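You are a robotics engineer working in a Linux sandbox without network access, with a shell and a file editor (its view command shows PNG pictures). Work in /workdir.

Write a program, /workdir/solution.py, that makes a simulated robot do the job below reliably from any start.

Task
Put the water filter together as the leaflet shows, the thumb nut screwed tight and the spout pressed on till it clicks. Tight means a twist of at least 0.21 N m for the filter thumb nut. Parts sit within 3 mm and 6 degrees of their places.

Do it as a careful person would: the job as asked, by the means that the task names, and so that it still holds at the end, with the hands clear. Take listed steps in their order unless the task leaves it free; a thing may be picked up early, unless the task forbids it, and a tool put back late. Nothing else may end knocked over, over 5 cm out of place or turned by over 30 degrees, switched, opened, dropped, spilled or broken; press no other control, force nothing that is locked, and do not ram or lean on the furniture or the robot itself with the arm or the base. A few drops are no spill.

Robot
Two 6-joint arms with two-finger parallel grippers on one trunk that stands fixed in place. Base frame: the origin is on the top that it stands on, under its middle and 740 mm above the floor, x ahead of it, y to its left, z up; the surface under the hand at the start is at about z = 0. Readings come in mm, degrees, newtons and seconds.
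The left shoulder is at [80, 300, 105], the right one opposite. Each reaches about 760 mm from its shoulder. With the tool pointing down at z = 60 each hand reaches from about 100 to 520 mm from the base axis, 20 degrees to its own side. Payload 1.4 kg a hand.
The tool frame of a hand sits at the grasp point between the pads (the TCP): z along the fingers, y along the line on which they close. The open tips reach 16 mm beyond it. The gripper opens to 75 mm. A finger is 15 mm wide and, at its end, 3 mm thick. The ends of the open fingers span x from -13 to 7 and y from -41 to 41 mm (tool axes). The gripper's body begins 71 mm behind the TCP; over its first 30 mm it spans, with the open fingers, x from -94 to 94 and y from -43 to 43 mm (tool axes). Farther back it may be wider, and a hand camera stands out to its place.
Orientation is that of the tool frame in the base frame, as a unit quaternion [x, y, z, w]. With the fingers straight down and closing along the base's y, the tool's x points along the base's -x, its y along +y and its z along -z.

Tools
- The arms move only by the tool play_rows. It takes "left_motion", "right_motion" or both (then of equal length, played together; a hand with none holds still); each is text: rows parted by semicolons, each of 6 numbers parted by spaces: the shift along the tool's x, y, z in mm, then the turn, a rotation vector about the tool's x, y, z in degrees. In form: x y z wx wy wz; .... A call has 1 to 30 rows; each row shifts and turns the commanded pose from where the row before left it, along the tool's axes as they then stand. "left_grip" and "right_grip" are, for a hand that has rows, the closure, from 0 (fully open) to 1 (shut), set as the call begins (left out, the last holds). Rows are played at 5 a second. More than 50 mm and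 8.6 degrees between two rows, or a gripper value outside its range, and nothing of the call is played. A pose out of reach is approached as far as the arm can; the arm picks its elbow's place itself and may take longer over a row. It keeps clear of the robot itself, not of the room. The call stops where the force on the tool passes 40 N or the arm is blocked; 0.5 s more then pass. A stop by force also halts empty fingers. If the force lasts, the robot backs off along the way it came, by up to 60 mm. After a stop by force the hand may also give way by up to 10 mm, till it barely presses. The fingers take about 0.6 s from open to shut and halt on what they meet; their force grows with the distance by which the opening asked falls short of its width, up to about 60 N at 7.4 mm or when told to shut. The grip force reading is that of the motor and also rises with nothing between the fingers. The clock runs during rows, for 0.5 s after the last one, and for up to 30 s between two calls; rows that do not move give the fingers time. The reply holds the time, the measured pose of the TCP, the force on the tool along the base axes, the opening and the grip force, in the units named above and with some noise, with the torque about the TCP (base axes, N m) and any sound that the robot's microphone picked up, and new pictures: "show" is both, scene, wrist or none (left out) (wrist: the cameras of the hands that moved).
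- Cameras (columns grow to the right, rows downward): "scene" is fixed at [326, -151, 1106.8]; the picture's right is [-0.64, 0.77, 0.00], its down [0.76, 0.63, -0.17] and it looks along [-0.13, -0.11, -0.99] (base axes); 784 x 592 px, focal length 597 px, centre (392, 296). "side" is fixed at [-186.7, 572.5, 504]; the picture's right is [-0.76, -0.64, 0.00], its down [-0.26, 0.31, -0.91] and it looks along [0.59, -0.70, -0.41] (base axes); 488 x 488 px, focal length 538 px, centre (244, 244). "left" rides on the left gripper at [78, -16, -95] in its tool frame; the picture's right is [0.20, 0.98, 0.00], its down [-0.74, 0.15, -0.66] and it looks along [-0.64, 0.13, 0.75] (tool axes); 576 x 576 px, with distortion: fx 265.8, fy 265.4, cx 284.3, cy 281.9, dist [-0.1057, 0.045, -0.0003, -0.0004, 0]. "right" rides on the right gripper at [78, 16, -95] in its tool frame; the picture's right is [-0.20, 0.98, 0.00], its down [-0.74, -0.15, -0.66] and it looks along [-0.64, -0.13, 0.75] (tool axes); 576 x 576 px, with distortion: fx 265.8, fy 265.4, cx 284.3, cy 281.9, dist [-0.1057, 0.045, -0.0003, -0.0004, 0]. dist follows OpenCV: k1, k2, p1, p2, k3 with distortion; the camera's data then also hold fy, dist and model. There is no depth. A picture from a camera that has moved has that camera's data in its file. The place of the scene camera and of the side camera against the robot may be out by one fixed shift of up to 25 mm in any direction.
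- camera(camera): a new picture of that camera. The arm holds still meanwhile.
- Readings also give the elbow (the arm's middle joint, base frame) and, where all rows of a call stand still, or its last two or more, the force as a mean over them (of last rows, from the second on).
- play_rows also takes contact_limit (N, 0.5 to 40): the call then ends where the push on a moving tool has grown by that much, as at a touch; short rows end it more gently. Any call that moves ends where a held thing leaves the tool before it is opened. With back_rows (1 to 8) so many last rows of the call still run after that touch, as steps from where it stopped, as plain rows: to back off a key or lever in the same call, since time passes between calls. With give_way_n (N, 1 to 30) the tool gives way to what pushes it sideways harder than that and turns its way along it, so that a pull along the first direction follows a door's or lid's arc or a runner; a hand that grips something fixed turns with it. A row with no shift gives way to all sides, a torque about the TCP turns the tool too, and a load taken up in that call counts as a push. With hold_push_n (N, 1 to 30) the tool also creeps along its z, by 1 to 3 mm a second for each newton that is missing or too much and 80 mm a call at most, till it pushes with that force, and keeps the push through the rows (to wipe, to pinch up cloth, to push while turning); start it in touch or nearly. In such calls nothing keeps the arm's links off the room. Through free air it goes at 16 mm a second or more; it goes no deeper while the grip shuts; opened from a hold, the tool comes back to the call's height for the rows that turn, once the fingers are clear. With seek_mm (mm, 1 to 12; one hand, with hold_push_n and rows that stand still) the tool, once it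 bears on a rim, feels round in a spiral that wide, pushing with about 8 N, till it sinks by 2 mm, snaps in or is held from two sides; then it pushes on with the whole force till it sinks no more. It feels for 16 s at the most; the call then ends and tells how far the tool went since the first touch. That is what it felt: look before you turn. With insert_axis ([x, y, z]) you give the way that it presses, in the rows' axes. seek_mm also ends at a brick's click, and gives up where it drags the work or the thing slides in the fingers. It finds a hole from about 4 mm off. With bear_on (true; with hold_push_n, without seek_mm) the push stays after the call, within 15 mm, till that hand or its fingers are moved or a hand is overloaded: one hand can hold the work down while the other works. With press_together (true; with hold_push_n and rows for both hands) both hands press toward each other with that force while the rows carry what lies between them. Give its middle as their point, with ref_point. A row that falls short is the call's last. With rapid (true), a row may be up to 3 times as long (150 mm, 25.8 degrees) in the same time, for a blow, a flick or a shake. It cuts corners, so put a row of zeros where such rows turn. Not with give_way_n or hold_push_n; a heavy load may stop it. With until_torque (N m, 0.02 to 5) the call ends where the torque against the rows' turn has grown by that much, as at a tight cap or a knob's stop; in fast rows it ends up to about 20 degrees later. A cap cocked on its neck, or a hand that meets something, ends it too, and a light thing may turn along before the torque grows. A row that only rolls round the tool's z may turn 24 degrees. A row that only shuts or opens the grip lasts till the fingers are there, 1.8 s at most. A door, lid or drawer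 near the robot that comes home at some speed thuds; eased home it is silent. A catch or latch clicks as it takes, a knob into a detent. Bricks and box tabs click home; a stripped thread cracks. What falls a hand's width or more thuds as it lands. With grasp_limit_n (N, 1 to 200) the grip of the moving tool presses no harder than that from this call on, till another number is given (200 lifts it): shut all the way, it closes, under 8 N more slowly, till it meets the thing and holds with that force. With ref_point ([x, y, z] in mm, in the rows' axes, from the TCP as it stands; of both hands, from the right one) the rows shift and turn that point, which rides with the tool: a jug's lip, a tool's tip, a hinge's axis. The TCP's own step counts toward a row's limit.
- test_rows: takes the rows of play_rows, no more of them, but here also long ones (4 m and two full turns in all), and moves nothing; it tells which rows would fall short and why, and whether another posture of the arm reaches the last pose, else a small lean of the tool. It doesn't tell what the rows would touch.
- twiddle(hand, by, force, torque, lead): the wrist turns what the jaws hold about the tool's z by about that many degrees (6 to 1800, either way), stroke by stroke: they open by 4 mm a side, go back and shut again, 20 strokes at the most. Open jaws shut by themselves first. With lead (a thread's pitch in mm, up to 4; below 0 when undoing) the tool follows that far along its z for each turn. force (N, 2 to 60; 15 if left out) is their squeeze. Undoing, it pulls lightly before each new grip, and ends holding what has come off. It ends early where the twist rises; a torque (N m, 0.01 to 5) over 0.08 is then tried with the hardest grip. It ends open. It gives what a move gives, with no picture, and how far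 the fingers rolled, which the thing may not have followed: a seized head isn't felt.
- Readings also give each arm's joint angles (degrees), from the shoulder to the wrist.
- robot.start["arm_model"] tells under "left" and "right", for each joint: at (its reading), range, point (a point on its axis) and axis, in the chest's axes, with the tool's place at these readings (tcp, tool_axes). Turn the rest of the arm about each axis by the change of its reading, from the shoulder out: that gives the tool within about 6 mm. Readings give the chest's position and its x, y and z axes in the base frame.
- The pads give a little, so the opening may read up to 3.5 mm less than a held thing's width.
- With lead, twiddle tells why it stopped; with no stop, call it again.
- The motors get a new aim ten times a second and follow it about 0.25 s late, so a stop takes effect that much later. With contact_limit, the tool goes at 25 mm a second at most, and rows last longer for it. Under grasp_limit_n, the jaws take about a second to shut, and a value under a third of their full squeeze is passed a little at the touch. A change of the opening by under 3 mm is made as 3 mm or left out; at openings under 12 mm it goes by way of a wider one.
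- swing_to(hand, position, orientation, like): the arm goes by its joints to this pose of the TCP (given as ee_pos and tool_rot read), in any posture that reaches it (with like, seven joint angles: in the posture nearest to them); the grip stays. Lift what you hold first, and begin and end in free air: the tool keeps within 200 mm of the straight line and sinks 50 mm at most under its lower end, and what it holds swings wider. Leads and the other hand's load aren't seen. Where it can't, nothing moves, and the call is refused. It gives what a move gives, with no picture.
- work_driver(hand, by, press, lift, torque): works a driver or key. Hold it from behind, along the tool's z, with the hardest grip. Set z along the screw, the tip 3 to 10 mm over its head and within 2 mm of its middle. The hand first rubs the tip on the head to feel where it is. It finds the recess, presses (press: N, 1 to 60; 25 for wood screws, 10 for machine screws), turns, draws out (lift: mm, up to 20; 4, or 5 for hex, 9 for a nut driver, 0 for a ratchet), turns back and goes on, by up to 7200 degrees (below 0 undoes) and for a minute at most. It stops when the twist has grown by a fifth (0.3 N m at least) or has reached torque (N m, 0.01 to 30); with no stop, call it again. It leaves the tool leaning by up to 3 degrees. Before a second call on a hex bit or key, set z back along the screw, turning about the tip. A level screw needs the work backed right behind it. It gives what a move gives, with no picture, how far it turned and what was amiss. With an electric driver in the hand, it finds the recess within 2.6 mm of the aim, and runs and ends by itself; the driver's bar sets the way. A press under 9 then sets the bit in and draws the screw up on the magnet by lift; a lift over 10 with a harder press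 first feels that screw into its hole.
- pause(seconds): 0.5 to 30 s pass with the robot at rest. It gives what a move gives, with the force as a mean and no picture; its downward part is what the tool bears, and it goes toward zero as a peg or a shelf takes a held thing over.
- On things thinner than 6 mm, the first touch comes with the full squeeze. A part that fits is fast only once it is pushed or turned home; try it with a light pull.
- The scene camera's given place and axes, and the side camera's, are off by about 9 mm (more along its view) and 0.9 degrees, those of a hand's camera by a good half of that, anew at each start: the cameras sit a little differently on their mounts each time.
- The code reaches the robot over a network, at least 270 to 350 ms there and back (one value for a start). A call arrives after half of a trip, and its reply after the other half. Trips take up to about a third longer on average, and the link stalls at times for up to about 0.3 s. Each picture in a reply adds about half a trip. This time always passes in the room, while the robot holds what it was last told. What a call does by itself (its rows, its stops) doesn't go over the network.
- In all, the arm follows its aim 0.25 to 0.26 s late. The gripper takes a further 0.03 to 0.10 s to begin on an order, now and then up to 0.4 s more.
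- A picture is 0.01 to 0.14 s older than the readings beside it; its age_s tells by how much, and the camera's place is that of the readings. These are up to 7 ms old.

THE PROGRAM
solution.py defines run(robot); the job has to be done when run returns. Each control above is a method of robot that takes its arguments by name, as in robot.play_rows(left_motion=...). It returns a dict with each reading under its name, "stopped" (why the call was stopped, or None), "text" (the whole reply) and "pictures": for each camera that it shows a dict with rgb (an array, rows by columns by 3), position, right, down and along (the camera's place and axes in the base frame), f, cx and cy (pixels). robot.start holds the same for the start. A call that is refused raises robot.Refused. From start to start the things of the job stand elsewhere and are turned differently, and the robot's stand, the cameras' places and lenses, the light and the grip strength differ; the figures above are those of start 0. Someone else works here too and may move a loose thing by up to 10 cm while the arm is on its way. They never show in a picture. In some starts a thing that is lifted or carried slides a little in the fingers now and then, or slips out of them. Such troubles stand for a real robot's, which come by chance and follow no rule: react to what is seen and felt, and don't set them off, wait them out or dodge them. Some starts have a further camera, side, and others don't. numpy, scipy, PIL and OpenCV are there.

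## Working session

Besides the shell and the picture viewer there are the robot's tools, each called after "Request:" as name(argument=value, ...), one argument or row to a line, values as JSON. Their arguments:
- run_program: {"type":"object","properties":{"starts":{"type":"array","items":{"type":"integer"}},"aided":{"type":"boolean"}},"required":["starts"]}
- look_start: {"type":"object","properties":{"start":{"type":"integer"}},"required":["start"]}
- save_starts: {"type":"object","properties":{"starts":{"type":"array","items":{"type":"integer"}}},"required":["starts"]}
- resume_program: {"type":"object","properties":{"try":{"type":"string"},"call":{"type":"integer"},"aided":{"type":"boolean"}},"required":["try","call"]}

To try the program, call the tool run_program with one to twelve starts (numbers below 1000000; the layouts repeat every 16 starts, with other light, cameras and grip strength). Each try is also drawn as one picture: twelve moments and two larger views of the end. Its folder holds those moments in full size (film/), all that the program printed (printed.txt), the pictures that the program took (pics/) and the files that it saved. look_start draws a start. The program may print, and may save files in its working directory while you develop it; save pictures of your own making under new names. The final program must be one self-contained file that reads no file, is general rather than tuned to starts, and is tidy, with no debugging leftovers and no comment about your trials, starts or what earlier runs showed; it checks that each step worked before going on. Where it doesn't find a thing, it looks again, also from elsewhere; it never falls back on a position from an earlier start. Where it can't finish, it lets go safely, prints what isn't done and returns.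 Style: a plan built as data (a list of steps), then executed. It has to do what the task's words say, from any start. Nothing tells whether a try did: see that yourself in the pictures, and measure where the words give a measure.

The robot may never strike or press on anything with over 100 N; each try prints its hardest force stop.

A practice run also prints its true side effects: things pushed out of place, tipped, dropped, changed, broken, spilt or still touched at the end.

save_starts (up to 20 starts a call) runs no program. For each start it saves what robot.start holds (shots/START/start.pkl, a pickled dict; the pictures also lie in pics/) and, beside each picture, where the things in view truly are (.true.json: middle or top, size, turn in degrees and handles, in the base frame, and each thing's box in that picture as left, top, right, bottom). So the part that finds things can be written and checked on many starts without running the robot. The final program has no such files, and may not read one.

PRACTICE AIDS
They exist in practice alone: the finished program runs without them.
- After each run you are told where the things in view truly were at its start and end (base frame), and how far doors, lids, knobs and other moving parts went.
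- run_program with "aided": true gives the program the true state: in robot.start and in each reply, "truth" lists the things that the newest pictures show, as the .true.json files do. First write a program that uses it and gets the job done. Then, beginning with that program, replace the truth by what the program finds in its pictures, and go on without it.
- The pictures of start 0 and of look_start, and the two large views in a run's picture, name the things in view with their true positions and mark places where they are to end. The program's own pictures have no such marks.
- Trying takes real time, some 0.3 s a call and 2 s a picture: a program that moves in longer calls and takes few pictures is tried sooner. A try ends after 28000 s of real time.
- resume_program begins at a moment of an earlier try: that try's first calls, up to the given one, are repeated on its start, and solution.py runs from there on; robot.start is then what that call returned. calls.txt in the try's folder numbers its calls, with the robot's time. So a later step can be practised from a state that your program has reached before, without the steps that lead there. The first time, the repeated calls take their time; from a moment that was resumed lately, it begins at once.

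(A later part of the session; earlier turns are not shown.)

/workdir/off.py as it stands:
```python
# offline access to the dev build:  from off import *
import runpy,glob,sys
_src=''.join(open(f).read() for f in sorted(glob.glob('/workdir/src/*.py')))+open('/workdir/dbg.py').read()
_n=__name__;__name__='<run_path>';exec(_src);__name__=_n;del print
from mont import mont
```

Request:
run_program(
  starts=[0,1,2,3,4,5,6,8],
  aided=true,
)

```text
start 0: the program ran to its end; ended at 1020 s after 396 calls; force stops 0; side effects: none; picture: runs/028_start0/film.png
truly, at the start (base frame, mm): filter base middle [348.0, -243.0, 82.0], turned -57.0 degrees; seal ring middle [220.0, 124.0, 15.0], turned -89.0 degrees; strainer disc middle [260.0, -472.0, 17.0], turned -90.0 degrees; carbon cartridge middle [380.0, -540.0, 21.0], turned -90.0 degrees; strainer disc middle [260.0, -540.0, 17.0], turned -90.0 degrees; resin cartridge middle [380.0, -608.0, 21.0], turned -90.0 degrees; strainer disc middle [260.0, -608.0, 17.0], turned -90.0 degrees; mineral cartridge middle [380.0, -472.0, 21.0], turned -90.0 degrees; filter sleeve middle [380.0, 127.0, 64.0], turned -89.0 degrees; filter lid middle [296.0, 70.0, 14.0], turned -89.0 degrees; filter thumb nut middle [222.0, 14.0, 16.0], turned -89.0 degrees; filter spout middle [360.0, 12.0, 66.0], turned -179.0 degrees; cartridge tray middle [330.0, -540.0, 9.0], turned -90.0 degrees; small washing tub middle [315.0, -780.0, 45.0], turned -90.0 degrees; small yellow t-shirt middle [326.0, -788.0, 36.0], its own corners (two of the hem, then the upper outer ends) [[301.0, -836.0, 5.0], [309.0, -768.0, 5.0], [294.0, -704.0, 5.0], [367.0, -833.0, 5.0]], the middle of its top edge [344.0, -728.0, 40.0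], 19% lying open; housing tray middle [296.0, 70.0, 10.0], turned -89.0 degrees
truly, at the end (base frame, mm): filter base middle [347.0, -243.0, 82.0], turned -58.0 degrees; seal ring middle [336.0, -226.0, 24.0], turned -142.0 degrees; strainer disc middle [336.0, -226.0, 26.0], turned -33.0 degrees; carbon cartridge middle [336.0, -226.0, 44.0], turned -37.0 degrees; strainer disc middle [337.0, -226.0, 62.0], turned -25.0 degrees; resin cartridge middle [336.0, -226.0, 81.0], turned -30.0 degrees; strainer disc middle [336.0, -226.0, 99.0], turned -13.0 degrees; mineral cartridge middle [336.0, -226.0, 118.0], turned -49.0 degrees; filter sleeve middle [336.0, -227.0, 84.0], turned -129.0 degrees; filter lid middle [336.0, -226.0, 144.0], turned -134.0 degrees; filter thumb nut middle [337.0, -226.0, 162.0], turned 151.0 degrees; filter spout middle [360.0, 12.0, 66.0], turned -179.0 degrees; cartridge tray middle [330.0, -540.0, 9.0], turned -90.0 degrees; orange flannel middle [30.0, 652.0, 234.0], its own corners [[26.0, 789.0, 144.0], [20.0, 525.0, 144.0], [31.0, 525.0, 149.0], [39.0, 782.0, 149.0]], 8% lying open; small washing tub middle [315.0, -780.0, 45.0], turned -90.0 degrees; small yellow t-shirt middle [326.0, -788.0, 36.0], its own corners (two of the hem, then the upper outer ends) [[301.0, -836.0, 5.0], [309.0, -768.0, 5.0], [294.0, -704.0, 5.0], [367.0, -833.0, 5.0]], the middle of its top edge [344.0, -728.0, 40.0], 19% lying open
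  ! 328 play_rows ['stopped in row 8 (right hand): the torque grew by the amount asked; the commanded pose is now the measured one']
  ! 333 play_rows ['stopped in row 7 (right hand): the torque grew by the amount asked; the commanded pose is now the measured one']
  ! 338 play_rows ['stopped in row 7 (right hand): the torque grew by the amount asked; the commanded pose is now the measured one']
  ! 343 play_rows ['stopped in row 6 (right hand): the torque grew by the amount asked; the commanded pose is now the measured one']
  ! 348 play_rows ['stopped in row 6 (right hand): the torque grew by the amount asked; the commanded pose is now the measured one']
  ! 353 play_rows ['stopped in row 6 (right hand): the torque grew by the amount asked; the commanded pose is now the measured one']
  ! 358 play_rows ['stopped in row 6 (right hand): the torque grew by the amount asked; the commanded pose is now the measured one']
  ! 363 play_rows ['stopped in row 7 (right hand): the torque grew by the amount asked; the commanded pose is now the measured one']
  ! 367 play_rows ['stopped in row 6 (right hand): the torque grew by the amount asked; the commanded pose is now the measured one']
  ! 372 play_rows ['stopped in row 7 (right hand): the torque grew by the amount asked; the commanded pose is now the measured one']
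  ! 377 play_rows ['stopped in row 7 (right hand): the torque grew by the amount asked; the commanded pose is now the measured one']
  ! 382 play_rows ['stopped in row 8 (right hand): the torque grew by the amount asked; the commanded pose is now the measured one']
  ! 387 play_rows ['stopped in row 6 (right hand): the torque grew by the amount asked; the commanded pose is now the measured one']
  ! 392 play_rows ['stopped in row 10 (right hand): the torque grew by the amount asked; the commanded pose is now the measured one']
STOPPED 11 Trouble('the nut does not go down')

start 1: the program ran to its end; ended at 961 s after 379 calls; force stops 0; side effects: none; picture: runs/028_start1/film.png
truly, at the start (base frame, mm): filter base middle [333.0, -204.0, 82.0], turned 96.0 degrees; seal ring middle [234.0, 175.0, 15.0], turned -82.0 degrees; strainer disc middle [260.0, -422.0, 17.0], turned -90.0 degrees; carbon cartridge middle [380.0, -490.0, 21.0], turned -90.0 degrees; strainer disc middle [260.0, -490.0, 17.0], turned -90.0 degrees; resin cartridge middle [380.0, -558.0, 21.0], turned -90.0 degrees; strainer disc middle [260.0, -558.0, 17.0], turned -90.0 degrees; mineral cartridge middle [380.0, -422.0, 21.0], turned -90.0 degrees; filter sleeve middle [392.0, 197.0, 64.0], turned -82.0 degrees; filter lid middle [315.0, 131.0, 14.0], turned -82.0 degrees; filter thumb nut middle [249.0, 66.0, 16.0], turned -82.0 degrees; filter spout middle [385.0, 80.0, 66.0], turned -172.0 degrees; small washing tub middle [315.0, -730.0, 45.0], turned -90.0 degrees; small yellow t-shirt middle [326.0, -738.0, 36.0], its own corners (two of the hem, then the upper outer ends) [[301.0, -786.0, 5.0], [309.0, -718.0, 5.0], [294.0, -654.0, 5.0], [367.0, -783.0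, 5.0]], the middle of its top edge [344.0, -678.0, 40.0], 19% lying open; housing tray middle [315.0, 131.0, 10.0], turned -82.0 degrees; cartridge tray middle [330.0, -490.0, 9.0], turned -90.0 degrees
truly, at the end (base frame, mm): filter base middle [328.0, -205.0, 82.0], turned 90.0 degrees; seal ring middle [328.0, -225.0, 24.0], turned -138.0 degrees; strainer disc middle [328.0, -226.0, 26.0], turned -51.0 degrees; carbon cartridge middle [328.0, -226.0, 44.0], turned -46.0 degrees; strainer disc middle [328.0, -225.0, 62.0], turned -38.0 degrees; resin cartridge middle [328.0, -225.0, 81.0], turned -43.0 degrees; strainer disc middle [328.0, -225.0, 99.0], turned -28.0 degrees; mineral cartridge middle [328.0, -225.0, 118.0], turned -58.0 degrees; filter sleeve middle [329.0, -225.0, 84.0], turned -131.0 degrees; filter lid middle [328.0, -225.0, 144.0], turned -140.0 degrees; filter thumb nut middle [328.0, -225.0, 162.0], turned 147.0 degrees; filter spout middle [382.0, 79.0, 65.0], turned -171.0 degrees; cartridge tray middle [330.0, -490.0, 9.0], turned -90.0 degrees; small washing tub middle [315.0, -730.0, 45.0], turned -90.0 degrees; housing tray middle [315.0, 131.0, 10.0], turned -82.0 degrees; small yellow t-shirt middle [326.0, -738.0, 36.0], its own corners (two of the hem, then the upper outer ends) [[301.0, -786.0, 5.0], [309.0, -718.0, 5.0], [294.0, -654.0, 5.0], [367.0, -783.0, 5.0]], the middle of its top edge [344.0, -678.0, 40.0], 19% lying open
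  ! 310 play_rows ['stopped in row 11 (right hand): the torque grew by the amount asked; the commanded pose is now the measured one']
  ! 315 play_rows ['stopped in row 6 (right hand): the torque grew by the amount asked; the commanded pose is now the measured one']
  ! 320 play_rows ['stopped in row 6 (right hand): the torque grew by the amount asked; the commanded pose is now the measured one']
  ! 325 play_rows ['stopped in row 6 (right hand): the torque grew by the amount asked; the commanded pose is now the measured one']
  ! 330 play_rows ['stopped in row 6 (right hand): the torque grew by the amount asked; the commanded pose is now the measured one']
  ! 335 play_rows ['stopped in row 8 (right hand): the torque grew by the amount asked; the commanded pose is now the measured one']
  ! 340 play_rows ['stopped in row 12 (right hand): the torque grew by the amount asked; the commanded pose is now the measured one']
  ! 345 play_rows ['stopped in row 7 (right hand): the torque grew by the amount asked; the commanded pose is now the measured one']
  ! 350 play_rows ['stopped in row 6 (right hand): the torque grew by the amount asked; the commanded pose is now the measured one']
  ! 355 play_rows ['stopped in row 7 (right hand): the torque grew by the amount asked; the commanded pose is now the measured one']
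  ! 360 play_rows ['stopped in row 9 (right hand): the torque grew by the amount asked; the commanded pose is now the measured one']
  ! 374 play_rows ['stopped in row 7 (right hand): the torque grew by the amount asked; the commanded pose is now the measured one']
STOPPED 11 Trouble('the nut does not go down')

start 2: the program ran to its end; ended at 1228 s after 495 calls; force stops 0; side effects: none; picture: runs/028_start2/film.png
truly, at the start (base frame, mm): filter base middle [298.0, -250.0, 82.0], turned -25.0 degrees; seal ring middle [212.0, 147.0, 15.0], turned -89.0 degrees; strainer disc middle [260.0, -422.0, 17.0], turned -90.0 degrees; carbon cartridge middle [380.0, -490.0, 21.0], turned -90.0 degrees; strainer disc middle [260.0, -490.0, 17.0], turned -90.0 degrees; resin cartridge middle [380.0, -558.0, 21.0], turned -90.0 degrees; strainer disc middle [260.0, -558.0, 17.0], turned -90.0 degrees; mineral cartridge middle [380.0, -422.0, 21.0], turned -90.0 degrees; filter sleeve middle [372.0, 149.0, 64.0], turned -89.0 degrees; filter lid middle [288.0, 93.0, 14.0], turned -89.0 degrees; filter thumb nut middle [214.0, 38.0, 16.0], turned -89.0 degrees; filter spout middle [351.0, 34.0, 66.0], turned -179.0 degrees; small washing tub middle [305.0, -745.0, 45.0], turned -84.0 degrees; small yellow t-shirt middle [318.0, -749.0, 35.0], its own corners (two of the hem, then the upper outer ends) [[297.0, -802.0, 5.0], [299.0, -732.0, 5.0], [278.0, -666.0, 5.0], [362.0, -792.0, 5.0]], the middle of its top edge [332.0, -686.0, 35.0], 20% lying open; cartridge tray middle [330.0, -490.0, 9.0], turned -90.0 degrees; housing tray middle [288.0, 93.0, 10.0], turned -89.0 degrees
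truly, at the end (base frame, mm): filter base middle [299.0, -253.0, 82.0], turned -22.0 degrees; seal ring middle [280.0, -245.0, 24.0], turned -137.0 degrees; strainer disc middle [280.0, -245.0, 26.0], turned -40.0 degrees; carbon cartridge middle [280.0, -246.0, 44.0], turned -40.0 degrees; strainer disc middle [280.0, -245.0, 62.0], turned -28.0 degrees; resin cartridge middle [280.0, -245.0, 81.0], turned -30.0 degrees; strainer disc middle [280.0, -246.0, 99.0], turned -21.0 degrees; mineral cartridge middle [280.0, -246.0, 118.0], turned -48.0 degrees; filter sleeve middle [281.0, -245.0, 84.0], turned -131.0 degrees; filter lid middle [280.0, -245.0, 144.0], turned -135.0 degrees; filter thumb nut middle [280.0, -245.0, 162.0], turned 160.0 degrees; filter spout middle [362.0, -281.0, 86.0], turned -28.0 degrees; cartridge tray middle [330.0, -490.0, 9.0], turned -90.0 degrees; orange flannel middle [30.0, 702.0, 234.0], its own corners [[26.0, 839.0, 144.0], [20.0, 575.0, 144.0], [31.0, 575.0, 149.0], [39.0, 832.0, 149.0]], 8% lying open; small washing tub middle [305.0, -745.0, 45.0], turned -84.0 degrees; housing tray middle [288.0, 93.0, 10.0], turned -89.0 degrees
set the thumb nut on the rod: the nut has missed its pin
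  ! 403 play_rows ['snap']
press the spout on: the spout does not point outward
press the spout on: the spout does not point outward
press the spout on: the spout does not point outward
press the spout on: the spout does not point outward
press the spout on: the spout does not point outward
press the spout on: the spout does not point outward
STOPPED 14 Trouble('it went wrong 6 times')

start 3: the program ran to its end; ended at 1226 s after 457 calls; force stops 0; side effects: none; picture: runs/028_start3/film.png
truly, at the start (base frame, mm): filter base middle [326.0, 80.0, 82.0], turned 178.0 degrees; seal ring middle [206.0, 420.0, 15.0], turned -76.0 degrees; strainer disc middle [260.0, -172.0, 17.0], turned -90.0 degrees; carbon cartridge middle [380.0, -240.0, 21.0], turned -90.0 degrees; strainer disc middle [260.0, -240.0, 17.0], turned -90.0 degrees; resin cartridge middle [380.0, -308.0, 21.0], turned -90.0 degrees; strainer disc middle [260.0, -308.0, 17.0], turned -90.0 degrees; mineral cartridge middle [380.0, -172.0, 21.0], turned -90.0 degrees; filter sleeve middle [361.0, 457.0, 64.0], turned -76.0 degrees; filter lid middle [291.0, 384.0, 14.0], turned -76.0 degrees; filter thumb nut middle [231.0, 313.0, 16.0], turned -76.0 degrees; filter spout middle [366.0, 340.0, 66.0], turned -166.0 degrees; cartridge tray middle [330.0, -240.0, 9.0], turned -90.0 degrees; housing tray middle [291.0, 384.0, 10.0], turned -76.0 degrees; filter leaflet middle [569.0, 158.0, 133.0], turned -90.0 degrees; small yellow t-shirt middle [326.0, -488.0, 36.0], its own corners (two of the hem, then the upper outer ends) [[301.0, -536.0, 5.0], [309.0, -468.0, 5.0], [294.0, -404.0, 5.0], [367.0, -533.0, 5.0]], the middle of its top edge [344.0, -428.0, 40.0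], 19% lying open
truly, at the end (base frame, mm): filter base middle [326.0, 80.0, 82.0], turned 178.0 degrees; seal ring middle [346.0, 79.0, 24.0], turned -133.0 degrees; strainer disc middle [346.0, 79.0, 26.0], turned -61.0 degrees; carbon cartridge middle [346.0, 79.0, 44.0], turned -47.0 degrees; strainer disc middle [346.0, 78.0, 62.0], turned -52.0 degrees; resin cartridge middle [346.0, 79.0, 81.0], turned -34.0 degrees; strainer disc middle [345.0, 79.0, 99.0], turned -3.0 degrees; mineral cartridge middle [346.0, 78.0, 118.0], turned -72.0 degrees; filter sleeve middle [346.0, 80.0, 84.0], turned -143.0 degrees; filter lid middle [346.0, 79.0, 144.0], turned -139.0 degrees; filter thumb nut middle [346.0, 79.0, 162.0], turned 152.0 degrees; filter spout middle [257.0, 82.0, 86.0], turned 178.0 degrees; housing tray middle [292.0, 383.0, 10.0], turned -76.0 degrees; small yellow t-shirt middle [326.0, -488.0, 36.0], its own corners (two of the hem, then the upper outer ends) [[301.0, -536.0, 5.0], [309.0, -468.0, 5.0], [294.0, -404.0, 5.0], [367.0, -533.0, 5.0]], the middle of its top edge [344.0, -428.0, 40.0], 19% lying open; small washing tub middle [315.0, -480.0, 45.0], turned -90.0 degrees; cartridge tray middle [331.0, -240.0, 9.0], turned -90.0 degrees
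set the thumb nut on the rod: the nut has missed its pin
  ! 392 play_rows ['stopped in row 13 (left hand): the torque grew by the amount asked; the commanded pose is now the measured one']
  ! 397 play_rows ['stopped in row 9 (left hand): the torque grew by the amount asked; the commanded pose is now the measured one']
  ! 451 play_rows ['snap']
DONE t 1225

start 4: the program ran to its end; ended at 887 s after 369 calls; force stops 0; side effects: none; picture: runs/028_start4/film.png
truly, at the start (base frame, mm): filter base middle [285.0, -258.0, 82.0], turned -4.0 degrees; seal ring middle [138.0, 109.0, 15.0], turned -73.0 degrees; strainer disc middle [210.0, -472.0, 17.0], turned -90.0 degrees; carbon cartridge middle [330.0, -540.0, 21.0], turned -90.0 degrees; strainer disc middle [210.0, -540.0, 17.0], turned -90.0 degrees; resin cartridge middle [330.0, -608.0, 21.0], turned -90.0 degrees; strainer disc middle [210.0, -608.0, 17.0], turned -90.0 degrees; mineral cartridge middle [330.0, -472.0, 21.0], turned -90.0 degrees; filter sleeve middle [291.0, 156.0, 64.0], turned -73.0 degrees; filter lid middle [225.0, 79.0, 14.0], turned -73.0 degrees; filter thumb nut middle [170.0, 4.0, 16.0], turned -73.0 degrees; filter spout middle [303.0, 40.0, 66.0], turned -163.0 degrees; filter leaflet middle [535.0, -339.0, 133.0], turned -88.0 degrees; housing tray middle [225.0, 79.0, 10.0], turned -73.0 degrees; cartridge tray middle [280.0, -540.0, 9.0], turned -90.0 degrees
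truly, at the end (base frame, mm): filter base middle [285.0, -258.0, 82.0], turned -4.0 degrees; seal ring middle [265.0, -256.0, 24.0], turned -136.0 degrees; strainer disc middle [265.0, -256.0, 25.0], turned -30.0 degrees; carbon cartridge middle [265.0, -257.0, 44.0], turned -34.0 degrees; strainer disc middle [265.0, -256.0, 62.0], turned -21.0 degrees; resin cartridge middle [265.0, -256.0, 81.0], turned -30.0 degrees; strainer disc middle [265.0, -256.0, 99.0], turned -11.0 degrees; mineral cartridge middle [264.0, -256.0, 118.0], turned -45.0 degrees; filter sleeve middle [265.0, -257.0, 84.0], turned -128.0 degrees; filter lid middle [265.0, -256.0, 144.0], turned -140.0 degrees; filter thumb nut middle [163.0, -8.0, 21.0], turned -60.0 degrees; filter spout middle [300.0, 37.0, 65.0], turned -161.0 degrees; cartridge tray middle [282.0, -539.0, 9.0], turned -90.0 degrees; orange flannel middle [-20.0, 652.0, 234.0], its own corners [[-24.0, 789.0, 144.0], [-30.0, 525.0, 144.0], [-19.0, 525.0, 149.0], [-11.0, 782.0, 149.0]], 8% lying open; small washing tub middle [265.0, -780.0, 45.0], turned -90.0 degrees; housing tray middle [225.0, 79.0, 10.0], turned -73.0 degrees
set the thumb nut on the rod: the nut has missed its pin
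set the thumb nut on the rod: the nut has missed its pin
set the thumb nut on the rod: the nut has missed its pin
set the thumb nut on the rod: the nut has missed its pin
set the thumb nut on the rod: the nut has missed its pin
set the thumb nut on the rod: the nut has missed its pin
STOPPED 10 Trouble('it went wrong 6 times')

start 5: the program ran to its end; ended at 842 s after 310 calls; force stops 0; side effects: none; picture: runs/028_start5/film.png
truly, at the start (base frame, mm): filter base middle [300.0, -262.0, 82.0], turned -20.0 degrees; seal ring middle [192.0, 183.0, 15.0], turned -82.0 degrees; strainer disc middle [210.0, -422.0, 17.0], turned -90.0 degrees; carbon cartridge middle [330.0, -490.0, 21.0], turned -90.0 degrees; strainer disc middle [210.0, -490.0, 17.0], turned -90.0 degrees; resin cartridge middle [330.0, -558.0, 21.0], turned -90.0 degrees; strainer disc middle [210.0, -558.0, 17.0], turned -90.0 degrees; mineral cartridge middle [330.0, -422.0, 21.0], turned -90.0 degrees; filter sleeve middle [351.0, 204.0, 64.0], turned -82.0 degrees; filter lid middle [274.0, 139.0, 14.0], turned -82.0 degrees; filter thumb nut middle [207.0, 74.0, 16.0], turned -82.0 degrees; filter spout middle [344.0, 88.0, 66.0], turned -172.0 degrees; small washing tub middle [265.0, -730.0, 45.0], turned -90.0 degrees; small yellow t-shirt middle [276.0, -738.0, 36.0], its own corners (two of the hem, then the upper outer ends) [[251.0, -786.0, 5.0], [259.0, -718.0, 5.0], [244.0, -654.0, 5.0], [317.0, -783.0, 5.0]], the middle of its top edge [294.0, -678.0, 40.0], 19% lying open; cartridge tray middle [280.0, -490.0, 9.0], turned -90.0 degrees; housing tray middle [274.0, 139.0, 10.0], turned -82.0 degrees
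truly, at the end (base frame, mm): filter base middle [295.0, -263.0, 82.0], turned -20.0 degrees; seal ring middle [277.0, -256.0, 24.0], turned -146.0 degrees; strainer disc middle [276.0, -256.0, 25.0], turned -22.0 degrees; carbon cartridge middle [276.0, -256.0, 44.0], turned -37.0 degrees; strainer disc middle [276.0, -256.0, 62.0], turned -25.0 degrees; resin cartridge middle [277.0, -256.0, 81.0], turned -32.0 degrees; strainer disc middle [277.0, -256.0, 99.0], turned -19.0 degrees; mineral cartridge middle [277.0, -256.0, 118.0], turned -52.0 degrees; filter sleeve middle [276.0, -257.0, 84.0], turned -133.0 degrees; filter lid middle [276.0, -256.0, 144.0], turned -137.0 degrees; filter thumb nut middle [224.0, 91.0, 21.0], turned -51.0 degrees; filter spout middle [344.0, 87.0, 66.0], turned -171.0 degrees; cartridge tray middle [280.0, -490.0, 9.0], turned -90.0 degrees; housing tray middle [274.0, 139.0, 10.0], turned -82.0 degrees; small washing tub middle [265.0, -730.0, 45.0], turned -90.0 degrees; small yellow t-shirt middle [276.0, -738.0, 36.0], its own corners (two of the hem, then the upper outer ends) [[251.0, -786.0, 5.0], [259.0, -718.0, 5.0], [244.0, -654.0, 5.0], [317.0, -783.0, 5.0]], the middle of its top edge [294.0, -678.0, 40.0], 19% lying open
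set the thumb nut on the rod: the nut has turned in the fingers
set the thumb nut on the rod: the nut is not where it was
set the thumb nut on the rod: the nut is not where it was
set the thumb nut on the rod: the nut is not where it was
set the thumb nut on the rod: the fingers did not get the nut
set the thumb nut on the rod: the nut is not where it was
STOPPED 10 Trouble('it went wrong 6 times')

start 6: the program ran to its end; ended at 904 s after 332 calls; force stops 0; side effects: none; picture: runs/028_start6/film.png
truly, at the start (base frame, mm): filter base middle [347.0, -240.0, 82.0], turned -119.0 degrees; seal ring middle [197.0, 116.0, 15.0], turned -74.0 degrees; strainer disc middle [260.0, -472.0, 17.0], turned -90.0 degrees; carbon cartridge middle [380.0, -540.0, 21.0], turned -90.0 degrees; strainer disc middle [260.0, -540.0, 17.0], turned -90.0 degrees; resin cartridge middle [380.0, -608.0, 21.0], turned -90.0 degrees; strainer disc middle [260.0, -608.0, 17.0], turned -90.0 degrees; mineral cartridge middle [380.0, -472.0, 21.0], turned -90.0 degrees; filter sleeve middle [351.0, 161.0, 64.0], turned -74.0 degrees; filter lid middle [285.0, 84.0, 14.0], turned -74.0 degrees; filter thumb nut middle [228.0, 10.0, 16.0], turned -74.0 degrees; filter spout middle [362.0, 44.0, 66.0], turned -164.0 degrees; cartridge tray middle [330.0, -540.0, 9.0], turned -90.0 degrees; housing tray middle [285.0, 84.0, 10.0], turned -74.0 degrees; small washing tub middle [315.0, -780.0, 45.0], turned -90.0 degrees; small yellow t-shirt middle [326.0, -788.0, 36.0], its own corners (two of the hem, then the upper outer ends) [[301.0, -836.0, 5.0], [309.0, -768.0, 5.0], [294.0, -704.0, 5.0], [367.0, -833.0, 5.0]], the middle of its top edge [344.0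, -728.0, 40.0], 19% lying open
truly, at the end (base frame, mm): filter base middle [331.0, -237.0, 82.0], turned -135.0 degrees; seal ring middle [346.0, -223.0, 24.0], turned -117.0 degrees; strainer disc middle [345.0, -223.0, 26.0], turned -46.0 degrees; carbon cartridge middle [345.0, -223.0, 44.0], turned -55.0 degrees; strainer disc middle [345.0, -223.0, 62.0], turned -40.0 degrees; resin cartridge middle [345.0, -223.0, 81.0], turned -46.0 degrees; strainer disc middle [345.0, -223.0, 99.0], turned -33.0 degrees; mineral cartridge middle [345.0, -223.0, 118.0], turned -61.0 degrees; filter sleeve middle [346.0, -223.0, 84.0], turned -134.0 degrees; filter lid middle [345.0, -223.0, 144.0], turned -140.0 degrees; filter thumb nut middle [345.0, -223.0, 162.0], turned 171.0 degrees; filter spout middle [357.0, 42.0, 65.0], turned -167.0 degrees; cartridge tray middle [330.0, -540.0, 9.0], turned -90.0 degrees; orange flannel middle [30.0, 652.0, 234.0], its own corners [[26.0, 789.0, 144.0], [20.0, 525.0, 144.0], [31.0, 525.0, 149.0], [39.0, 782.0, 149.0]], 8% lying open; housing tray middle [285.0, 84.0, 10.0], turned -74.0 degrees; small washing tub middle [315.0, -780.0, 45.0], turned -90.0 degrees
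run the thumb nut down: the nut is not between the fingers
run the thumb nut down: the nut is not where it was
run the thumb nut down: the nut is not where it was
run the thumb nut down: the nut is not where it was
run the thumb nut down: the nut is not where it was
run the thumb nut down: the nut is not where it was
STOPPED 11 Trouble('it went wrong 6 times')

start 8: the program ran to its end; ended at 1008 s after 381 calls; force stops 0; side effects: none; picture: runs/028_start8/film.png
truly, at the start (base frame, mm): filter base middle [356.0, -237.0, 82.0], turned -90.0 degrees; seal ring middle [247.0, 138.0, 15.0], turned -95.0 degrees; strainer disc middle [260.0, -472.0, 17.0], turned -90.0 degrees; carbon cartridge middle [380.0, -540.0, 21.0], turned -90.0 degrees; strainer disc middle [260.0, -540.0, 17.0], turned -90.0 degrees; resin cartridge middle [380.0, -608.0, 21.0], turned -90.0 degrees; strainer disc middle [260.0, -608.0, 17.0], turned -90.0 degrees; mineral cartridge middle [380.0, -472.0, 21.0], turned -90.0 degrees; filter sleeve middle [406.0, 125.0, 64.0], turned -95.0 degrees; filter lid middle [317.0, 77.0, 14.0], turned -95.0 degrees; filter thumb nut middle [238.0, 28.0, 16.0], turned -95.0 degrees; filter spout middle [374.0, 12.0, 66.0], turned 175.0 degrees; cartridge tray middle [330.0, -540.0, 9.0], turned -90.0 degrees; small washing tub middle [315.0, -780.0, 45.0], turned -90.0 degrees; small yellow t-shirt middle [326.0, -788.0, 36.0], its own corners (two of the hem, then the upper outer ends) [[301.0, -836.0, 5.0], [309.0, -768.0, 5.0], [294.0, -704.0, 5.0], [367.0, -833.0, 5.0]], the middle of its top edge [344.0, -728.0, 40.0], 19% lying open; housing tray middle [317.0, 77.0, 10.0], turned -95.0 degrees
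truly, at the end (base frame, mm): filter base middle [356.0, -237.0, 82.0], turned -90.0 degrees; seal ring middle [356.0, -217.0, 24.0], turned -142.0 degrees; strainer disc middle [356.0, -217.0, 26.0], turned -30.0 degrees; carbon cartridge middle [356.0, -217.0, 44.0], turned -37.0 degrees; strainer disc middle [355.0, -217.0, 62.0], turned -23.0 degrees; resin cartridge middle [355.0, -217.0, 81.0], turned -27.0 degrees; strainer disc middle [355.0, -217.0, 99.0], turned -17.0 degrees; mineral cartridge middle [355.0, -217.0, 118.0], turned -46.0 degrees; filter sleeve middle [356.0, -217.0, 84.0], turned -131.0 degrees; filter lid middle [356.0, -216.0, 144.0], turned -139.0 degrees; filter thumb nut middle [356.0, -217.0, 162.0], turned 143.0 degrees; filter spout middle [356.0, -306.0, 86.0], turned -91.0 degrees; cartridge tray middle [330.0, -539.0, 9.0], turned -90.0 degrees; orange flannel middle [30.0, 652.0, 234.0], its own corners [[26.0, 789.0, 144.0], [20.0, 525.0, 144.0], [31.0, 525.0, 149.0], [39.0, 782.0, 149.0]], 8% lying open; housing tray middle [317.0, 77.0, 10.0], turned -95.0 degrees; small washing tub middle [315.0, -780.0, 45.0], turned -90.0 degrees
  ! 374 play_rows ['snap']
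DONE t 1008
```

```bash
cd /workdir && for s in 4 5; do echo "##### $s"; awk '/== step 10/{p=1} p' runs/028_start$s/log.txt | cut -c1-170 | head -60; done
```

```text
##### 4
== step 10 set the thumb nut on the rod call 215 t 565 cpu 43
   choose nut right [-17.2 -17.2 -17.2 -17.2   2.8   7.5   7.    6.5]
   look 73 c217 r jump [ 0.4  0.  -0.1 -0.  -0.1 -0. ] tr10 nu7 sp8
   look 74 c219 r jump [-0.  -0.4  0.  -0.   0.  -0. ] tr9 nu6 sp8
   at [-0.  -1.1 -1.   1.7 -0.3 -1.5]
   gap 30.2
   look 75 c223 r jump [-0.8  0.5  0.2  0.1  0.1  0.1] tr10 nu8 sp8
   in hand [-2.  -0.3 -0.8 -0.2  0.4 -1. ] [-0.3 -1.2]
   look 76 c225 r jump [ 0.1 -0.1  0.2 -0.  -0.1  0. ] tr10 ba7 li9 ri6 nu8 sl6 tr10 di9 di7 mi7 re8 di7 ca6 sp9
   to 172.0 c226 [ -0.5   0.2 171. ] sd [0.7 0.3 0.5] tilt [0.5 0.7] F [2.  1.  2.3]
   look 77 c227 r jump [ 0.  -0.2 -0.1 -0.   0.  -0.1] tr10 ba7 li9 RI5 nu7 sl7 tr10 di9 di7 mi8 re8 di8 ca6 sp10
   slid? True 0.69 -> 0.68 [ -9.1   0.    5.6   0.2 -44.9  -0. ]
   to 157.3 c228 [ -1.8   0.4 163.3] sd [0.7 0.3 0.5] tilt [0.3 0.6] F [ 0.9 -0.4  7.7]
   to 169.31856987305403 c229 [ -0.8   0.3 169.1] sd [0.7 0.3 0.5] tilt [-1.1  0.6] F [ 0.2 -0.7 -3.2]
   look 78 c230 r jump [ 0.1 -0.1 -0.1 -0.  -0.   0. ] tr9 ba7 li9 RI5 nu8 sl7 tr10 di9 di7 mi8 re8 di8 ca5 sp9
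   to 157.3 c231 [ -1.    0.1 162.8] sd [0.7 0.3 0.4] tilt [-1.4  0.5] F [-0.1  0.3  8.4]
   to 168.79979907536818 c232 [ -0.5   0.1 168.3] sd [0.7 0.3 0.5] tilt [-0.2  0.5] F [-2.7  0.7 -3.4]
   look 79 c233 r jump [ 0.4 -0.   0.7 -0.   0.  -0. ] tr10 ba7 li9 ri6 nu8 sl6 tr10 di9 di7 mi8 re7 di8 ca6 sp10
   to 157.3 c234 [  0.1  -0.3 162.7] sd [0.7 0.3 0.5] tilt [-0.1  0.6] F [-0.5  0.9  9.4]
   to 168.70528045214422 c235 [  0.2  -0.4 169.1] sd [0.7 0.3 0.5] tilt [-0.5  0.6] F [-1.4  0.2 -4.4]
   look 80 c236 r jump [-0.1  0.1  0.  -0.   0.   0.1] tr10 ba7 li9 ri6 nu8 sl6 tr10 di9 di7 mi7 re8 di7 ca6 sp9
   to 157.3 c237 [  0.3   1.4 162.6] sd [0.7 0.3 0.4] tilt [-0.7 -0.2] F [ 0.7 -0.5  7.4]
   to 168.59513205899975 c238 [ -0.3   0.1 168.4] sd [0.7 0.3 0.4] tilt [-1.   0.4] F [-0.9  0.2 -3. ]
   look 81 c239 r jump [ 0.2 -0.   0.2  0.  -0.1 -0.1] tr9 ba7 li9 ri6 nu8 sl6 tr10 di9 di8 mi8 re8 di7 ca6 sp9
   to 157.3 c240 [ -1.4   0.4 162.9] sd [0.6 0.3 0.4] tilt [-0.5  0.2] F [ 0.8 -0.1  9. ]
   to 168.91211028018878 c241 [ -0.8   0.  169. ] sd [0.7 0.3 0.4] tilt [-1.1  0.4] F [-1.5  0.  -3.5]
   look 82 c242 r jump [-0.1 -0.1 -0.1  0.   0.  -0.1] tr10 ba7 li9 RI5 nu8 sl6 tr10 di9 di7 mi8 re7 di7 ca6 sp9
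   to 157.3 c243 [ -1.4  -1.2 162.7] sd [0.7 0.3 0.4] tilt [-1.3  0.9] F [0.9 1.1 7.3]
   look 83 c244 r jump [ 0.2  0.2  0.1  0.  -0.   0.1] tr9 ba7 li10 ri6 nu8 sl7 tr10 di9 di7 mi8 re8 di8 ca6 sp10
set the thumb nut on the rod: the nut has missed its pin
   look 84 c248 r jump [ 0.  -0.3 -0.3 -0.1  0.1 -0. ] tr9 ba7 li9 ri6 nu8 sl6 tr10 di8 di8 mi9 re8 di6 ca7 sp8
   to 172.0 c249 [ -0.   -0.2 171.4] sd [0.7 0.3 0.4] tilt [ 0.6 -0.2] F [1.2 0.5 3.8]
   look 85 c250 r jump [ 0.   0.  -0.1  0.   0.  -0. ] tr10 ba7 li9 ri6 nu7 sl5 tr10 di9 di7 mi7 re8 di7 ca6 sp10
   to 157.3 c251 [ -1.8   0.  162.5] sd [0.7 0.3 0.5] tilt [-0.6 -0.1] F [ 1. -0.  7.]
   to 168.50892002871637 c252 [  0.4   0.1 168.1] sd [0.7 0.3 0.5] tilt [-0.1 -0.1] F [-3.1 -0.9 -4. ]
   look 86 c253 r jump [ 0.   0.   0.1  0.1 -0.  -0.1] tr10 ba7 li9 ri6 nu8 sl7 tr10 di9 di6 mi8 re8 di7 ca6 sp9
   to 157.3 c254 [ -0.7  -0.  162.6] sd [0.6 0.3 0.4] tilt [-0.2 -0.2] F [-0.4 -0.3  7.6]
   to 168.5663232110033 c255 [ -0.9  -0.  168.9] sd [0.7 0.3 0.4] tilt [-0.5 -0.2] F [-0.5  0.9 -3. ]
   look 87 c256 r jump [-0.  -0.   0.1  0.  -0.  -0. ] tr10 ba7 li9 ri6 nu8 sl7 tr10 di9 di8 mi8 re8 di8 ca6 sp10
   to 157.3 c257 [ -0.1  -0.1 162.7] sd [0.6 0.3 0.4] tilt [-0.5 -0.2] F [1.4 0.1 8.6]
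   to 168.72473056034707 c258 [  0.3  -0.  168.9] sd [0.7 0.3 0.4] tilt [-1.  -0.2] F [-1.3 -1.4 -3.3]
   look 88 c259 r jump [-0.   0.1 -0.  -0.   0.   0.1] tr10 ba7 li9 ri6 nu7 sl7 tr10 di9 di7 mi8 re8 di7 ca6 sp9
   to 157.3 c260 [ -0.5   1.2 162.4] sd [0.6 0.3 0.4] tilt [-0.9 -0.6] F [ 0.1 -1.5  8.9]
   to 168.40887532345033 c261 [ -1.2   0.2 168.8] sd [0.7 0.3 0.4] tilt [-1.2 -0.1] F [-2.4  0.2 -4.7]
   look 89 c262 r jump [ 0.2 -0.   0.1  0.  -0.1 -0.1] tr10 ba7 li9 ri6 nu7 sl7 tr10 di9 di7 mi8 re8 di7 ca6 sp9
   slid? True 0.70 -> 0.69 [-10.    0.2   3.9   0.3 -49.2   0. ]
   to 157.3 c263 [ -2.3   0.5 162.7] sd [0.6 0.3 0.4] tilt [-1.1 -0.3] F [ 0.3 -1.   8.1]
   to 168.68695366945238 c264 [ -0.7  -0.2 168.4] sd [0.7 0.3 0.5] tilt [ 0. -0.] F [-1.8  0.2 -4.9]
   look 90 c265 r jump [-0.  -0.2 -0.1 -0.1  0.   0. ] tr10 ba7 li9 ri6 nu7 sl6 tr10 di9 di7 mi8 re8 di7 ca6 sp10
   slid? True 0.69 -> 0.70 [-10.1   0.1   0.6   0.3 -55.3   0.1]
   to 157.3 c266 [ -1.2  -1.3 162.9] sd [0.6 0.2 0.4] tilt [0.3 0.4] F [1.1 1.1 9.6]
   look 91 c267 r jump [-0.   0.1 -0.2  0.1 -0.   0. ] tr10 ba7 li10 ri6 nu9 sl6 tr10 di9 di8 mi7 re8 di7 CA5 sp10
set the thumb nut on the rod: the nut has missed its pin
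   look 92 c271 r jump [-0.1  0.4  0.   0.  -0.   0.1] tr10 ba7 li9 ri6 nu8 sl6 tr10 di8 di7 mi7 re8 di7 ca6 sp9
   to 172.0 c272 [ -0.3   0.2 172.5] sd [0.6 0.3 0.4] tilt [0.6 0.2] F [ 2.4 -0.7  2.7]
   look 93 c273 r jump [-0.   0.1  0.1  0.1  0.  -0.1] tr10 ba7 li9 ri6 nu8 sl6 tr10 di9 di7 mi8 re8 di8 ca7 sp9
   to 157.3 c274 [ -2.4   0.2 162.6] sd [0.7 0.2 0.4] tilt [-0.5  0. ] F [ 1.4 -0.1  6.8]
   to 168.64637600461754 c275 [ -0.4   0.3 167.5] sd [0.7 0.3 0.5] tilt [0.1 0. ] F [-2.8  0.1 -3.8]
   look 94 c276 r jump [-0.1  0.  -0.2  0.   0.1 -0. ] tr10 ba7 li9 ri6 nu8 sl6 tr10 di9 di7 mi8 re7 di6 ca6 sp9
   to 157.3 c277 [ -1.2   0.3 162.2] sd [0.6 0.2 0.4] tilt [0.2 0.1] F [-0.5 -0.1  8.4]
##### 5
== step 10 set the thumb nut on the rod call 244 t 673 cpu 62
   choose nut right [-16.6 -16.6 -16.6 -16.6   4.6   7.5   7.    6.5]
   look 81 c246 r jump [ 0.2  0.1 -0.3  0.   0.  -0. ] tr8 nu8 sp8
   look 82 c248 r jump [-0.   0.1 -0.1 -0.   0.   0. ] tr8 nu7 sp9
   at [ 0.  -1.2  0.1  1.  -0.3  0.1]
   gap 30.8
   look 83 c252 r jump [ 0.2  0.3 -0.4  0.   0.  -0. ] tr8 nu7 sp9
   in hand [-2.4 -0.3 -1.1  0.4  0.2  0.1] [-0.7 -0.9]
   look 84 c254 r jump [ 0.2  0.2  0.1  0.  -0.1  0. ] tr9 ba7 li10 mi8 re8 ri6 di10 di7 di6 CA4 nu6 sl8 sp10
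   slid? True 0.57 -> 0.48 [-11.9   0.1   6.4   0.1 -49.4   0. ]
   to 172.0 c255 [ -0.5  -0.6 172.2] sd [0.8 0.3 0.5] tilt [ 0.4 -0.4] F [1.1 0.2 2. ]
   look 85 c256 r jump [ 0.1 -0.1  0.2 -0.  -0.1  0. ] tr9 ba7 li9 mi8 re9 ri6 di10 di8 di5 ca6 nu6 sl8 sp10
   slid? False 0.64 -> 0.50 [-11.5   0.    4.8  -0.  -50.    0. ]
   to 157.3 c257 [ -1.   -0.8 162.5] sd [0.8 0.3 0.5] tilt [ 0.4 -0.3] F [0.3 1.7 7.5]
   to 168.54983088248628 c258 [  0.2  -0.8 169.3] sd [0.8 0.3 0.5] tilt [-0.3 -0.3] F [-1.8  0.  -4.1]
   look 86 c259 r jump [ 0.  -0.1  0.1  0.  -0.  -0.1] tr9 ba7 li9 mi7 re9 ri6 di10 di8 DI5 ca6 nu6 sl8 sp8
   slid? False 0.63 -> 0.50 [-11.5   0.    4.6   0.  -50.   -0. ]
   to 157.3 c260 [ -1.   -1.1 162.1] sd [0.7 0.3 0.5] tilt [-0.3 -0.3] F [0.5 0.3 7.5]
   to 168.14757300717346 c261 [ -1.5  -1.  167. ] sd [0.8 0.3 0.5] tilt [-0.5 -0.4] F [-2.  -0.1 -3.4]
   look 87 c262 r jump [-0.   0.  -0.  -0.  -0.   0.1] tr9 ba7 li9 mi8 re9 ri6 di10 di8 di6 ca7 nu6 sl7
   slid? False 0.63 -> 0.50 [-11.6  -0.    4.3  -0.  -50.    0. ]
   to 157.3 c263 [  1.4  -1.3 158. ] sd [0.7 0.3 0.5] tilt [ 1.6 -0.2] F [-1.7  1.6 -0.4]
   look 88 c264 r jump [-0.  -0.  -0.1 -0.   0.   0. ] tr9 ba7 li7 mi9 re9 ri6 di9 di8 di6 ca6 nu6 sl8
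   slid? True 0.64 -> 0.75 [ -1.9  -0.1  -3.    0.1 -50.3   0. ]
set the thumb nut on the rod: the nut has turned in the fingers
   choose nut right [-16.6 -16.6 -16.6 -16.6   4.6   7.5   7.    6.5]
   spotted nut 0.45 [221.6  86.6   6. ] -0
   look 89 c271 r jump [-0.2 -0.2 -0.5 -0.1  0.1 -0. ] tr9 NU3 sp9
   spotted nut 0.44 [221.5  86.5   6. ] -0
   look 90 c272 r jump [ 0.  0. -0.  0.  0. -0.] tr8 NU3 sp8
set the thumb nut on the rod: the nut is not where it was
   choose nut right [-16.6 -16.6 -16.6 -16.6   4.6   7.5   7.    6.5]
   look 91 c276 r jump [ 0.2  0.1 -0.2 -0.   0.  -0.1] tr8 NU5 sp8
set the thumb nut on the rod: the nut is not where it was
   spotted nut 0.58 [224.8  90.2   6. ] 0
   look 92 c280 r jump [ 0.1  0.3  0.4  0.1 -0.1  0. ] tr9 NU4 sp8
   choose nut right [-16.6 -16.6 -16.6 -16.6   4.5   7.5   7.    6.5]
   spotted nut 0.48 [226.9  93.5   6. ] -0
   look 93 c282 r jump [ 0.4  0.2  0.2  0.1 -0.  -0.1] tr9 NU5 sp8
   spotted nut 0.46 [227.   93.5   6. ] -0
   look 94 c283 r jump [ 0.1  0.  -0.1 -0.  -0.  -0. ] tr9 NU5 sp8
   spotted nut 0.43 [223.4  88.1   6. ] -0
   look 95 c285 r jump [-0.1 -0.  -0.4 -0.1  0.   0. ] tr8 NU3 sp8
   look 96 c286 r jump [ 0.1  0.  -0.1 -0.  -0.   0. ] tr9 NU3 sp8
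set the thumb nut on the rod: the nut is not where it was
   spotted nut 0.60 [224.1  90.2   6. ] 0
   look 97 c290 r jump [ 0.1  0.1  0.3  0.1 -0.  -0. ] tr8 NU4 sp8
   choose nut right [-16.6 -16.6 -16.6 -16.6   4.5   7.5   7.    6.5]
   spotted nut 0.43 [225.7  89.2   6. ] -0
   look 98 c292 r jump [-0.5  0.7 -0.2  0.1 -0.1  0.1] tr9 NU3 sp8
   spotted nut 0.43 [224.9  90.1   6. ] -0
   look 99 c293 r jump [-0.1  0.1 -0.1 -0.  -0.   0. ] tr9 NU3 sp8
   spotted nut 0.45 [228.  94.   6.] -0
   look 100 c295 r jump [ 0.9 -0.8 -0.2 -0.1 -0.  -0.2] tr8 NU3 sp8
   spotted nut 0.45 [227.8  93.5   6. ] -0
   look 101 c296 r jump [ 0.2  0.  -0.1  0.  -0.  -0. ] tr9 NU4 sp8
   at [ 0.1  1.   0.  -1.4 -0.1  1.2]
   gap 35.2
set the thumb nut on the rod: the fingers did not get the nut
   choose nut right [-16.6 -16.6 -16.6 -16.6   4.5   7.5   7.    6.5]
```

```bash
cd /workdir && cat crop.py t9.py && for s in 0 1 2 3 4 5 6 8; do echo "# $s"; awk '/== step 10/{p=1} /== step 11/{p=0} p' runs/028_start$s/log.txt | grep -E "in hand|choose|to 157|seat|at \[" | cut -c1-120 | head -7; done
```

```text
import sys,glob,cv2,numpy as np
def crops(items,out='v/a.png',box=(376,476,776,876),cols=4,scale=1.0):
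    ims=[]
    for run,n in items:
        p=glob.glob('/workdir/runs/%s/o%03d_*.jpg'%(run,n))[0]
        im=cv2.imread(p)[box[1]:box[3],box[0]:box[2]]
        im=cv2.resize(im,None,fx=scale,fy=scale,interpolation=cv2.INTER_CUBIC if scale>1 else cv2.INTER_AREA)
        cv2.putText(im,'%s %d'%(run,n),(4,16),0,.5,(0,0,255),1);ims.append(im)
    while len(ims)%cols: ims.append(ims[0]*0)
    cv2.imwrite(out,np.vstack([np.hstack(ims[i:i+cols]) for i in range(0,len(ims),cols)]))
from off import *
def errs(run,kind,lo,hi):
    for n in range(lo,hi+1):
        pic,ax,o,op,things,truth=pickle.load(open('runs/%s/v%03d.pkl'%(run,n),'rb'))
        base=[Pose(a,p) for k,a,p,_ in things if k=='base'][0];tb=truth_pose([t for t in truth if t['name']=='filter base'][0])
        for k,a,p,fd in things:
            if k==kind:
                t=min([t for t in truth if KIND.get(t['name'],t['name'])==k],key=lambda t:np.linalg.norm(np.array(t['centre'])-p))
                mid=p+a[:,2]*SHAPES[k].height/2+a[:,0]*17.7*(k=='spout')-base.origin;tm=np.array(t['centre'])-tb.origin
                R=turn(EZ,bearing(p-o)).T
                print(n,int(fd),'z %.0f'%p[2],'err',np.round(R@(mid-tm),1),'true',np.round(R@tm,1),'tilt',np.round(R[:2,:2]@np.degrees(a[:2,2]),1),'true tilt',t.get('tilt'),t['foot_top_z'])
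errs(sys.argv[1],sys.argv[2],int(sys.argv[3]),int(sys.argv[4]))
# 0
   choose nut right [-15.9 -15.9 -15.9 -15.9   3.    7.5   7.    6.5]
   at [ 0.3  0.8  0.2 -2.2  1.1 -0.1]
   in hand [-1.9 -0.1 -0.9  0.1 -3.3  0. ] [-0.3 -0.2]
   to 157.3 c230 [ -1.5  -0.  163.2] sd [0.7 0.3 0.5] tilt [1.1 0.6] F [2.5 0.1 7.9]
   to 157.3 c233 [ -0.7  -0.2 162.5] sd [0.7 0.3 0.5] tilt [-1.3  0.7] F [ 2.2 -0.2  7.4]
   to 157.3 c236 [  0.2  -1.5 162.7] sd [0.6 0.3 0.5] tilt [-0.5  1.3] F [-2.7  0.2  2.5]
   to 157.3 c239 [  2.2  -0.2 157.8] sd [0.6 0.3 0.5] tilt [1.3 1. ] F [-2.3 -1.7  1.2]
# 1
   choose nut right [-17.  -17.  -17.  -17.    4.8   7.5   7.    6.5]
   at [-0.5 -1.1  0.3  1.1 -0.7  0.1]
   in hand [-3.4 -0.3 -0.8  0.2 -0.1  0.3] [-0.7 -0.9]
   to 157.3 c227 [ -0.9  -0.2 163.4] sd [0.7 0.3 0.5] tilt [ 1.1 -0.1] F [0.7 0.  7.8]
   to 157.3 c230 [  0.9  -0.3 159. ] sd [0.7 0.3 0.5] tilt [-0.1 -0.1] F [1.1 0.7 2.9]
   seat True 0.84 [ -0.   -0.1 159.4]
# 2
   choose nut right [-17.2 -17.2 -17.2 -17.2   4.6   7.5   7.    6.5]
   at [-0.4 -1.2 -0.1  1.2 -0.2 -1.1]
   in hand [-1.4 -0.   0.3  0.1  0.3 -1.6] [-0.6 -0.7]
   to 157.3 c226 [ -1.6   0.  163.4] sd [0.7 0.3 0.5] tilt [-1.  -0.1] F [1.  1.4 6.6]
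   to 157.3 c229 [ -1.5  -0.  163.3] sd [0.7 0.3 0.5] tilt [-0.3 -0.1] F [0.9 1.1 8.7]
   to 157.3 c232 [ -0.7  -0.8 162.7] sd [0.7 0.3 0.5] tilt [-1.2  0.2] F [0.8 1.3 8.7]
   to 157.3 c235 [ -0.7   0.6 162.8] sd [0.7 0.3 0.5] tilt [-0.4 -0.3] F [ 0.1 -0.9  8.4]
# 3
   choose nut left [ -2.4   6.6   6.1   5.1 -16.6 -16.6 -16.6 -16.6]
   at [ 0.4 -0.1 -0.1 -0.  -0.2 -0.1]
   in hand [-0.4 -0.1  0.1 -0.2 -0.8 -0.2] [-0.6 -0.6]
   to 157.3 c262 [ -1.6  -0.4 162.8] sd [0.7 0.3 0.5] tilt [1.5 0.2] F [ 3.6 -0.6  8.6]
   to 157.3 c265 [ -0.9  -0.5 162.7] sd [0.7 0.3 0.5] tilt [-0.   0.2] F [2.1 0.6 6.1]
   to 157.3 c268 [ -1.   -1.6 162.7] sd [0.6 0.3 0.5] tilt [-0.4  0.6] F [ 4.2 -0.   8. ]
   to 157.3 c271 [ -1.3  -1.2 162.4] sd [0.7 0.3 0.5] tilt [-0.6  0.6] F [3.8 0.5 8.6]
# 4
   choose nut right [-17.2 -17.2 -17.2 -17.2   2.8   7.5   7.    6.5]
   at [-0.  -1.1 -1.   1.7 -0.3 -1.5]
   in hand [-2.  -0.3 -0.8 -0.2  0.4 -1. ] [-0.3 -1.2]
   to 157.3 c228 [ -1.8   0.4 163.3] sd [0.7 0.3 0.5] tilt [0.3 0.6] F [ 0.9 -0.4  7.7]
   to 157.3 c231 [ -1.    0.1 162.8] sd [0.7 0.3 0.4] tilt [-1.4  0.5] F [-0.1  0.3  8.4]
   to 157.3 c234 [  0.1  -0.3 162.7] sd [0.7 0.3 0.5] tilt [-0.1  0.6] F [-0.5  0.9  9.4]
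   to 157.3 c237 [  0.3   1.4 162.6] sd [0.7 0.3 0.4] tilt [-0.7 -0.2] F [ 0.7 -0.5  7.4]
# 5
   choose nut right [-16.6 -16.6 -16.6 -16.6   4.6   7.5   7.    6.5]
   at [ 0.  -1.2  0.1  1.  -0.3  0.1]
   in hand [-2.4 -0.3 -1.1  0.4  0.2  0.1] [-0.7 -0.9]
   to 157.3 c257 [ -1.   -0.8 162.5] sd [0.8 0.3 0.5] tilt [ 0.4 -0.3] F [0.3 1.7 7.5]
   to 157.3 c260 [ -1.   -1.1 162.1] sd [0.7 0.3 0.5] tilt [-0.3 -0.3] F [0.5 0.3 7.5]
   to 157.3 c263 [  1.4  -1.3 158. ] sd [0.7 0.3 0.5] tilt [ 1.6 -0.2] F [-1.7  1.6 -0.4]
   choose nut right [-16.6 -16.6 -16.6 -16.6   4.6   7.5   7.    6.5]
# 6
   choose nut right [-17.2 -17.2 -17.2 -17.2   6.2   7.5   7.    6.5]
   at [ 0.1  0.9 -0.2 -2.   1.   0.1]
   in hand [-0.8 -0.1 -0.3  0.3 -3.   0.1] [-0.7 -0.6]
   to 157.3 c218 [ -1.4  -0.  163.1] sd [0.6 0.3 0.5] tilt [0.9 0.6] F [ 0.3 -0.5  6.9]
   to 157.3 c221 [  1.3  -0.  158.5] sd [0.6 0.3 0.5] tilt [-0.5  0.7] F [ 1.  -0.7  1. ]
   seat True 0.85 [ -0.2   0.2 159.6]
# 8
   choose nut right [-16.8 -16.8 -16.8 -16.8   4.7   7.5   7.    6.5]
   at [-0.3 -0.7  0.9  1.1 -0.7 -0.1]
   in hand [-1.4 -0.2  0.3 -0.1  0.4 -0.1] [-0.5 -0.8]
   to 157.3 c225 [ -1.8  -0.3 163. ] sd [0.7 0.3 0.5] tilt [ 0.9 -0.4] F [2.1 0.7 8.9]
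   to 157.3 c228 [ -0.6  -0.5 162.3] sd [0.7 0.3 0.5] tilt [-1.  -0.5] F [1.7 0.7 8.3]
   to 157.3 c231 [ -0.5  -1.3 162.7] sd [0.7 0.3 0.5] tilt [-0.3 -0.3] F [-3.5  1.5  1.7]
   to 157.3 c234 [  1.5  -0.5 158.2] sd [0.7 0.3 0.5] tilt [ 0.6 -0.6] F [-4.4  1.9 -0.8]
```

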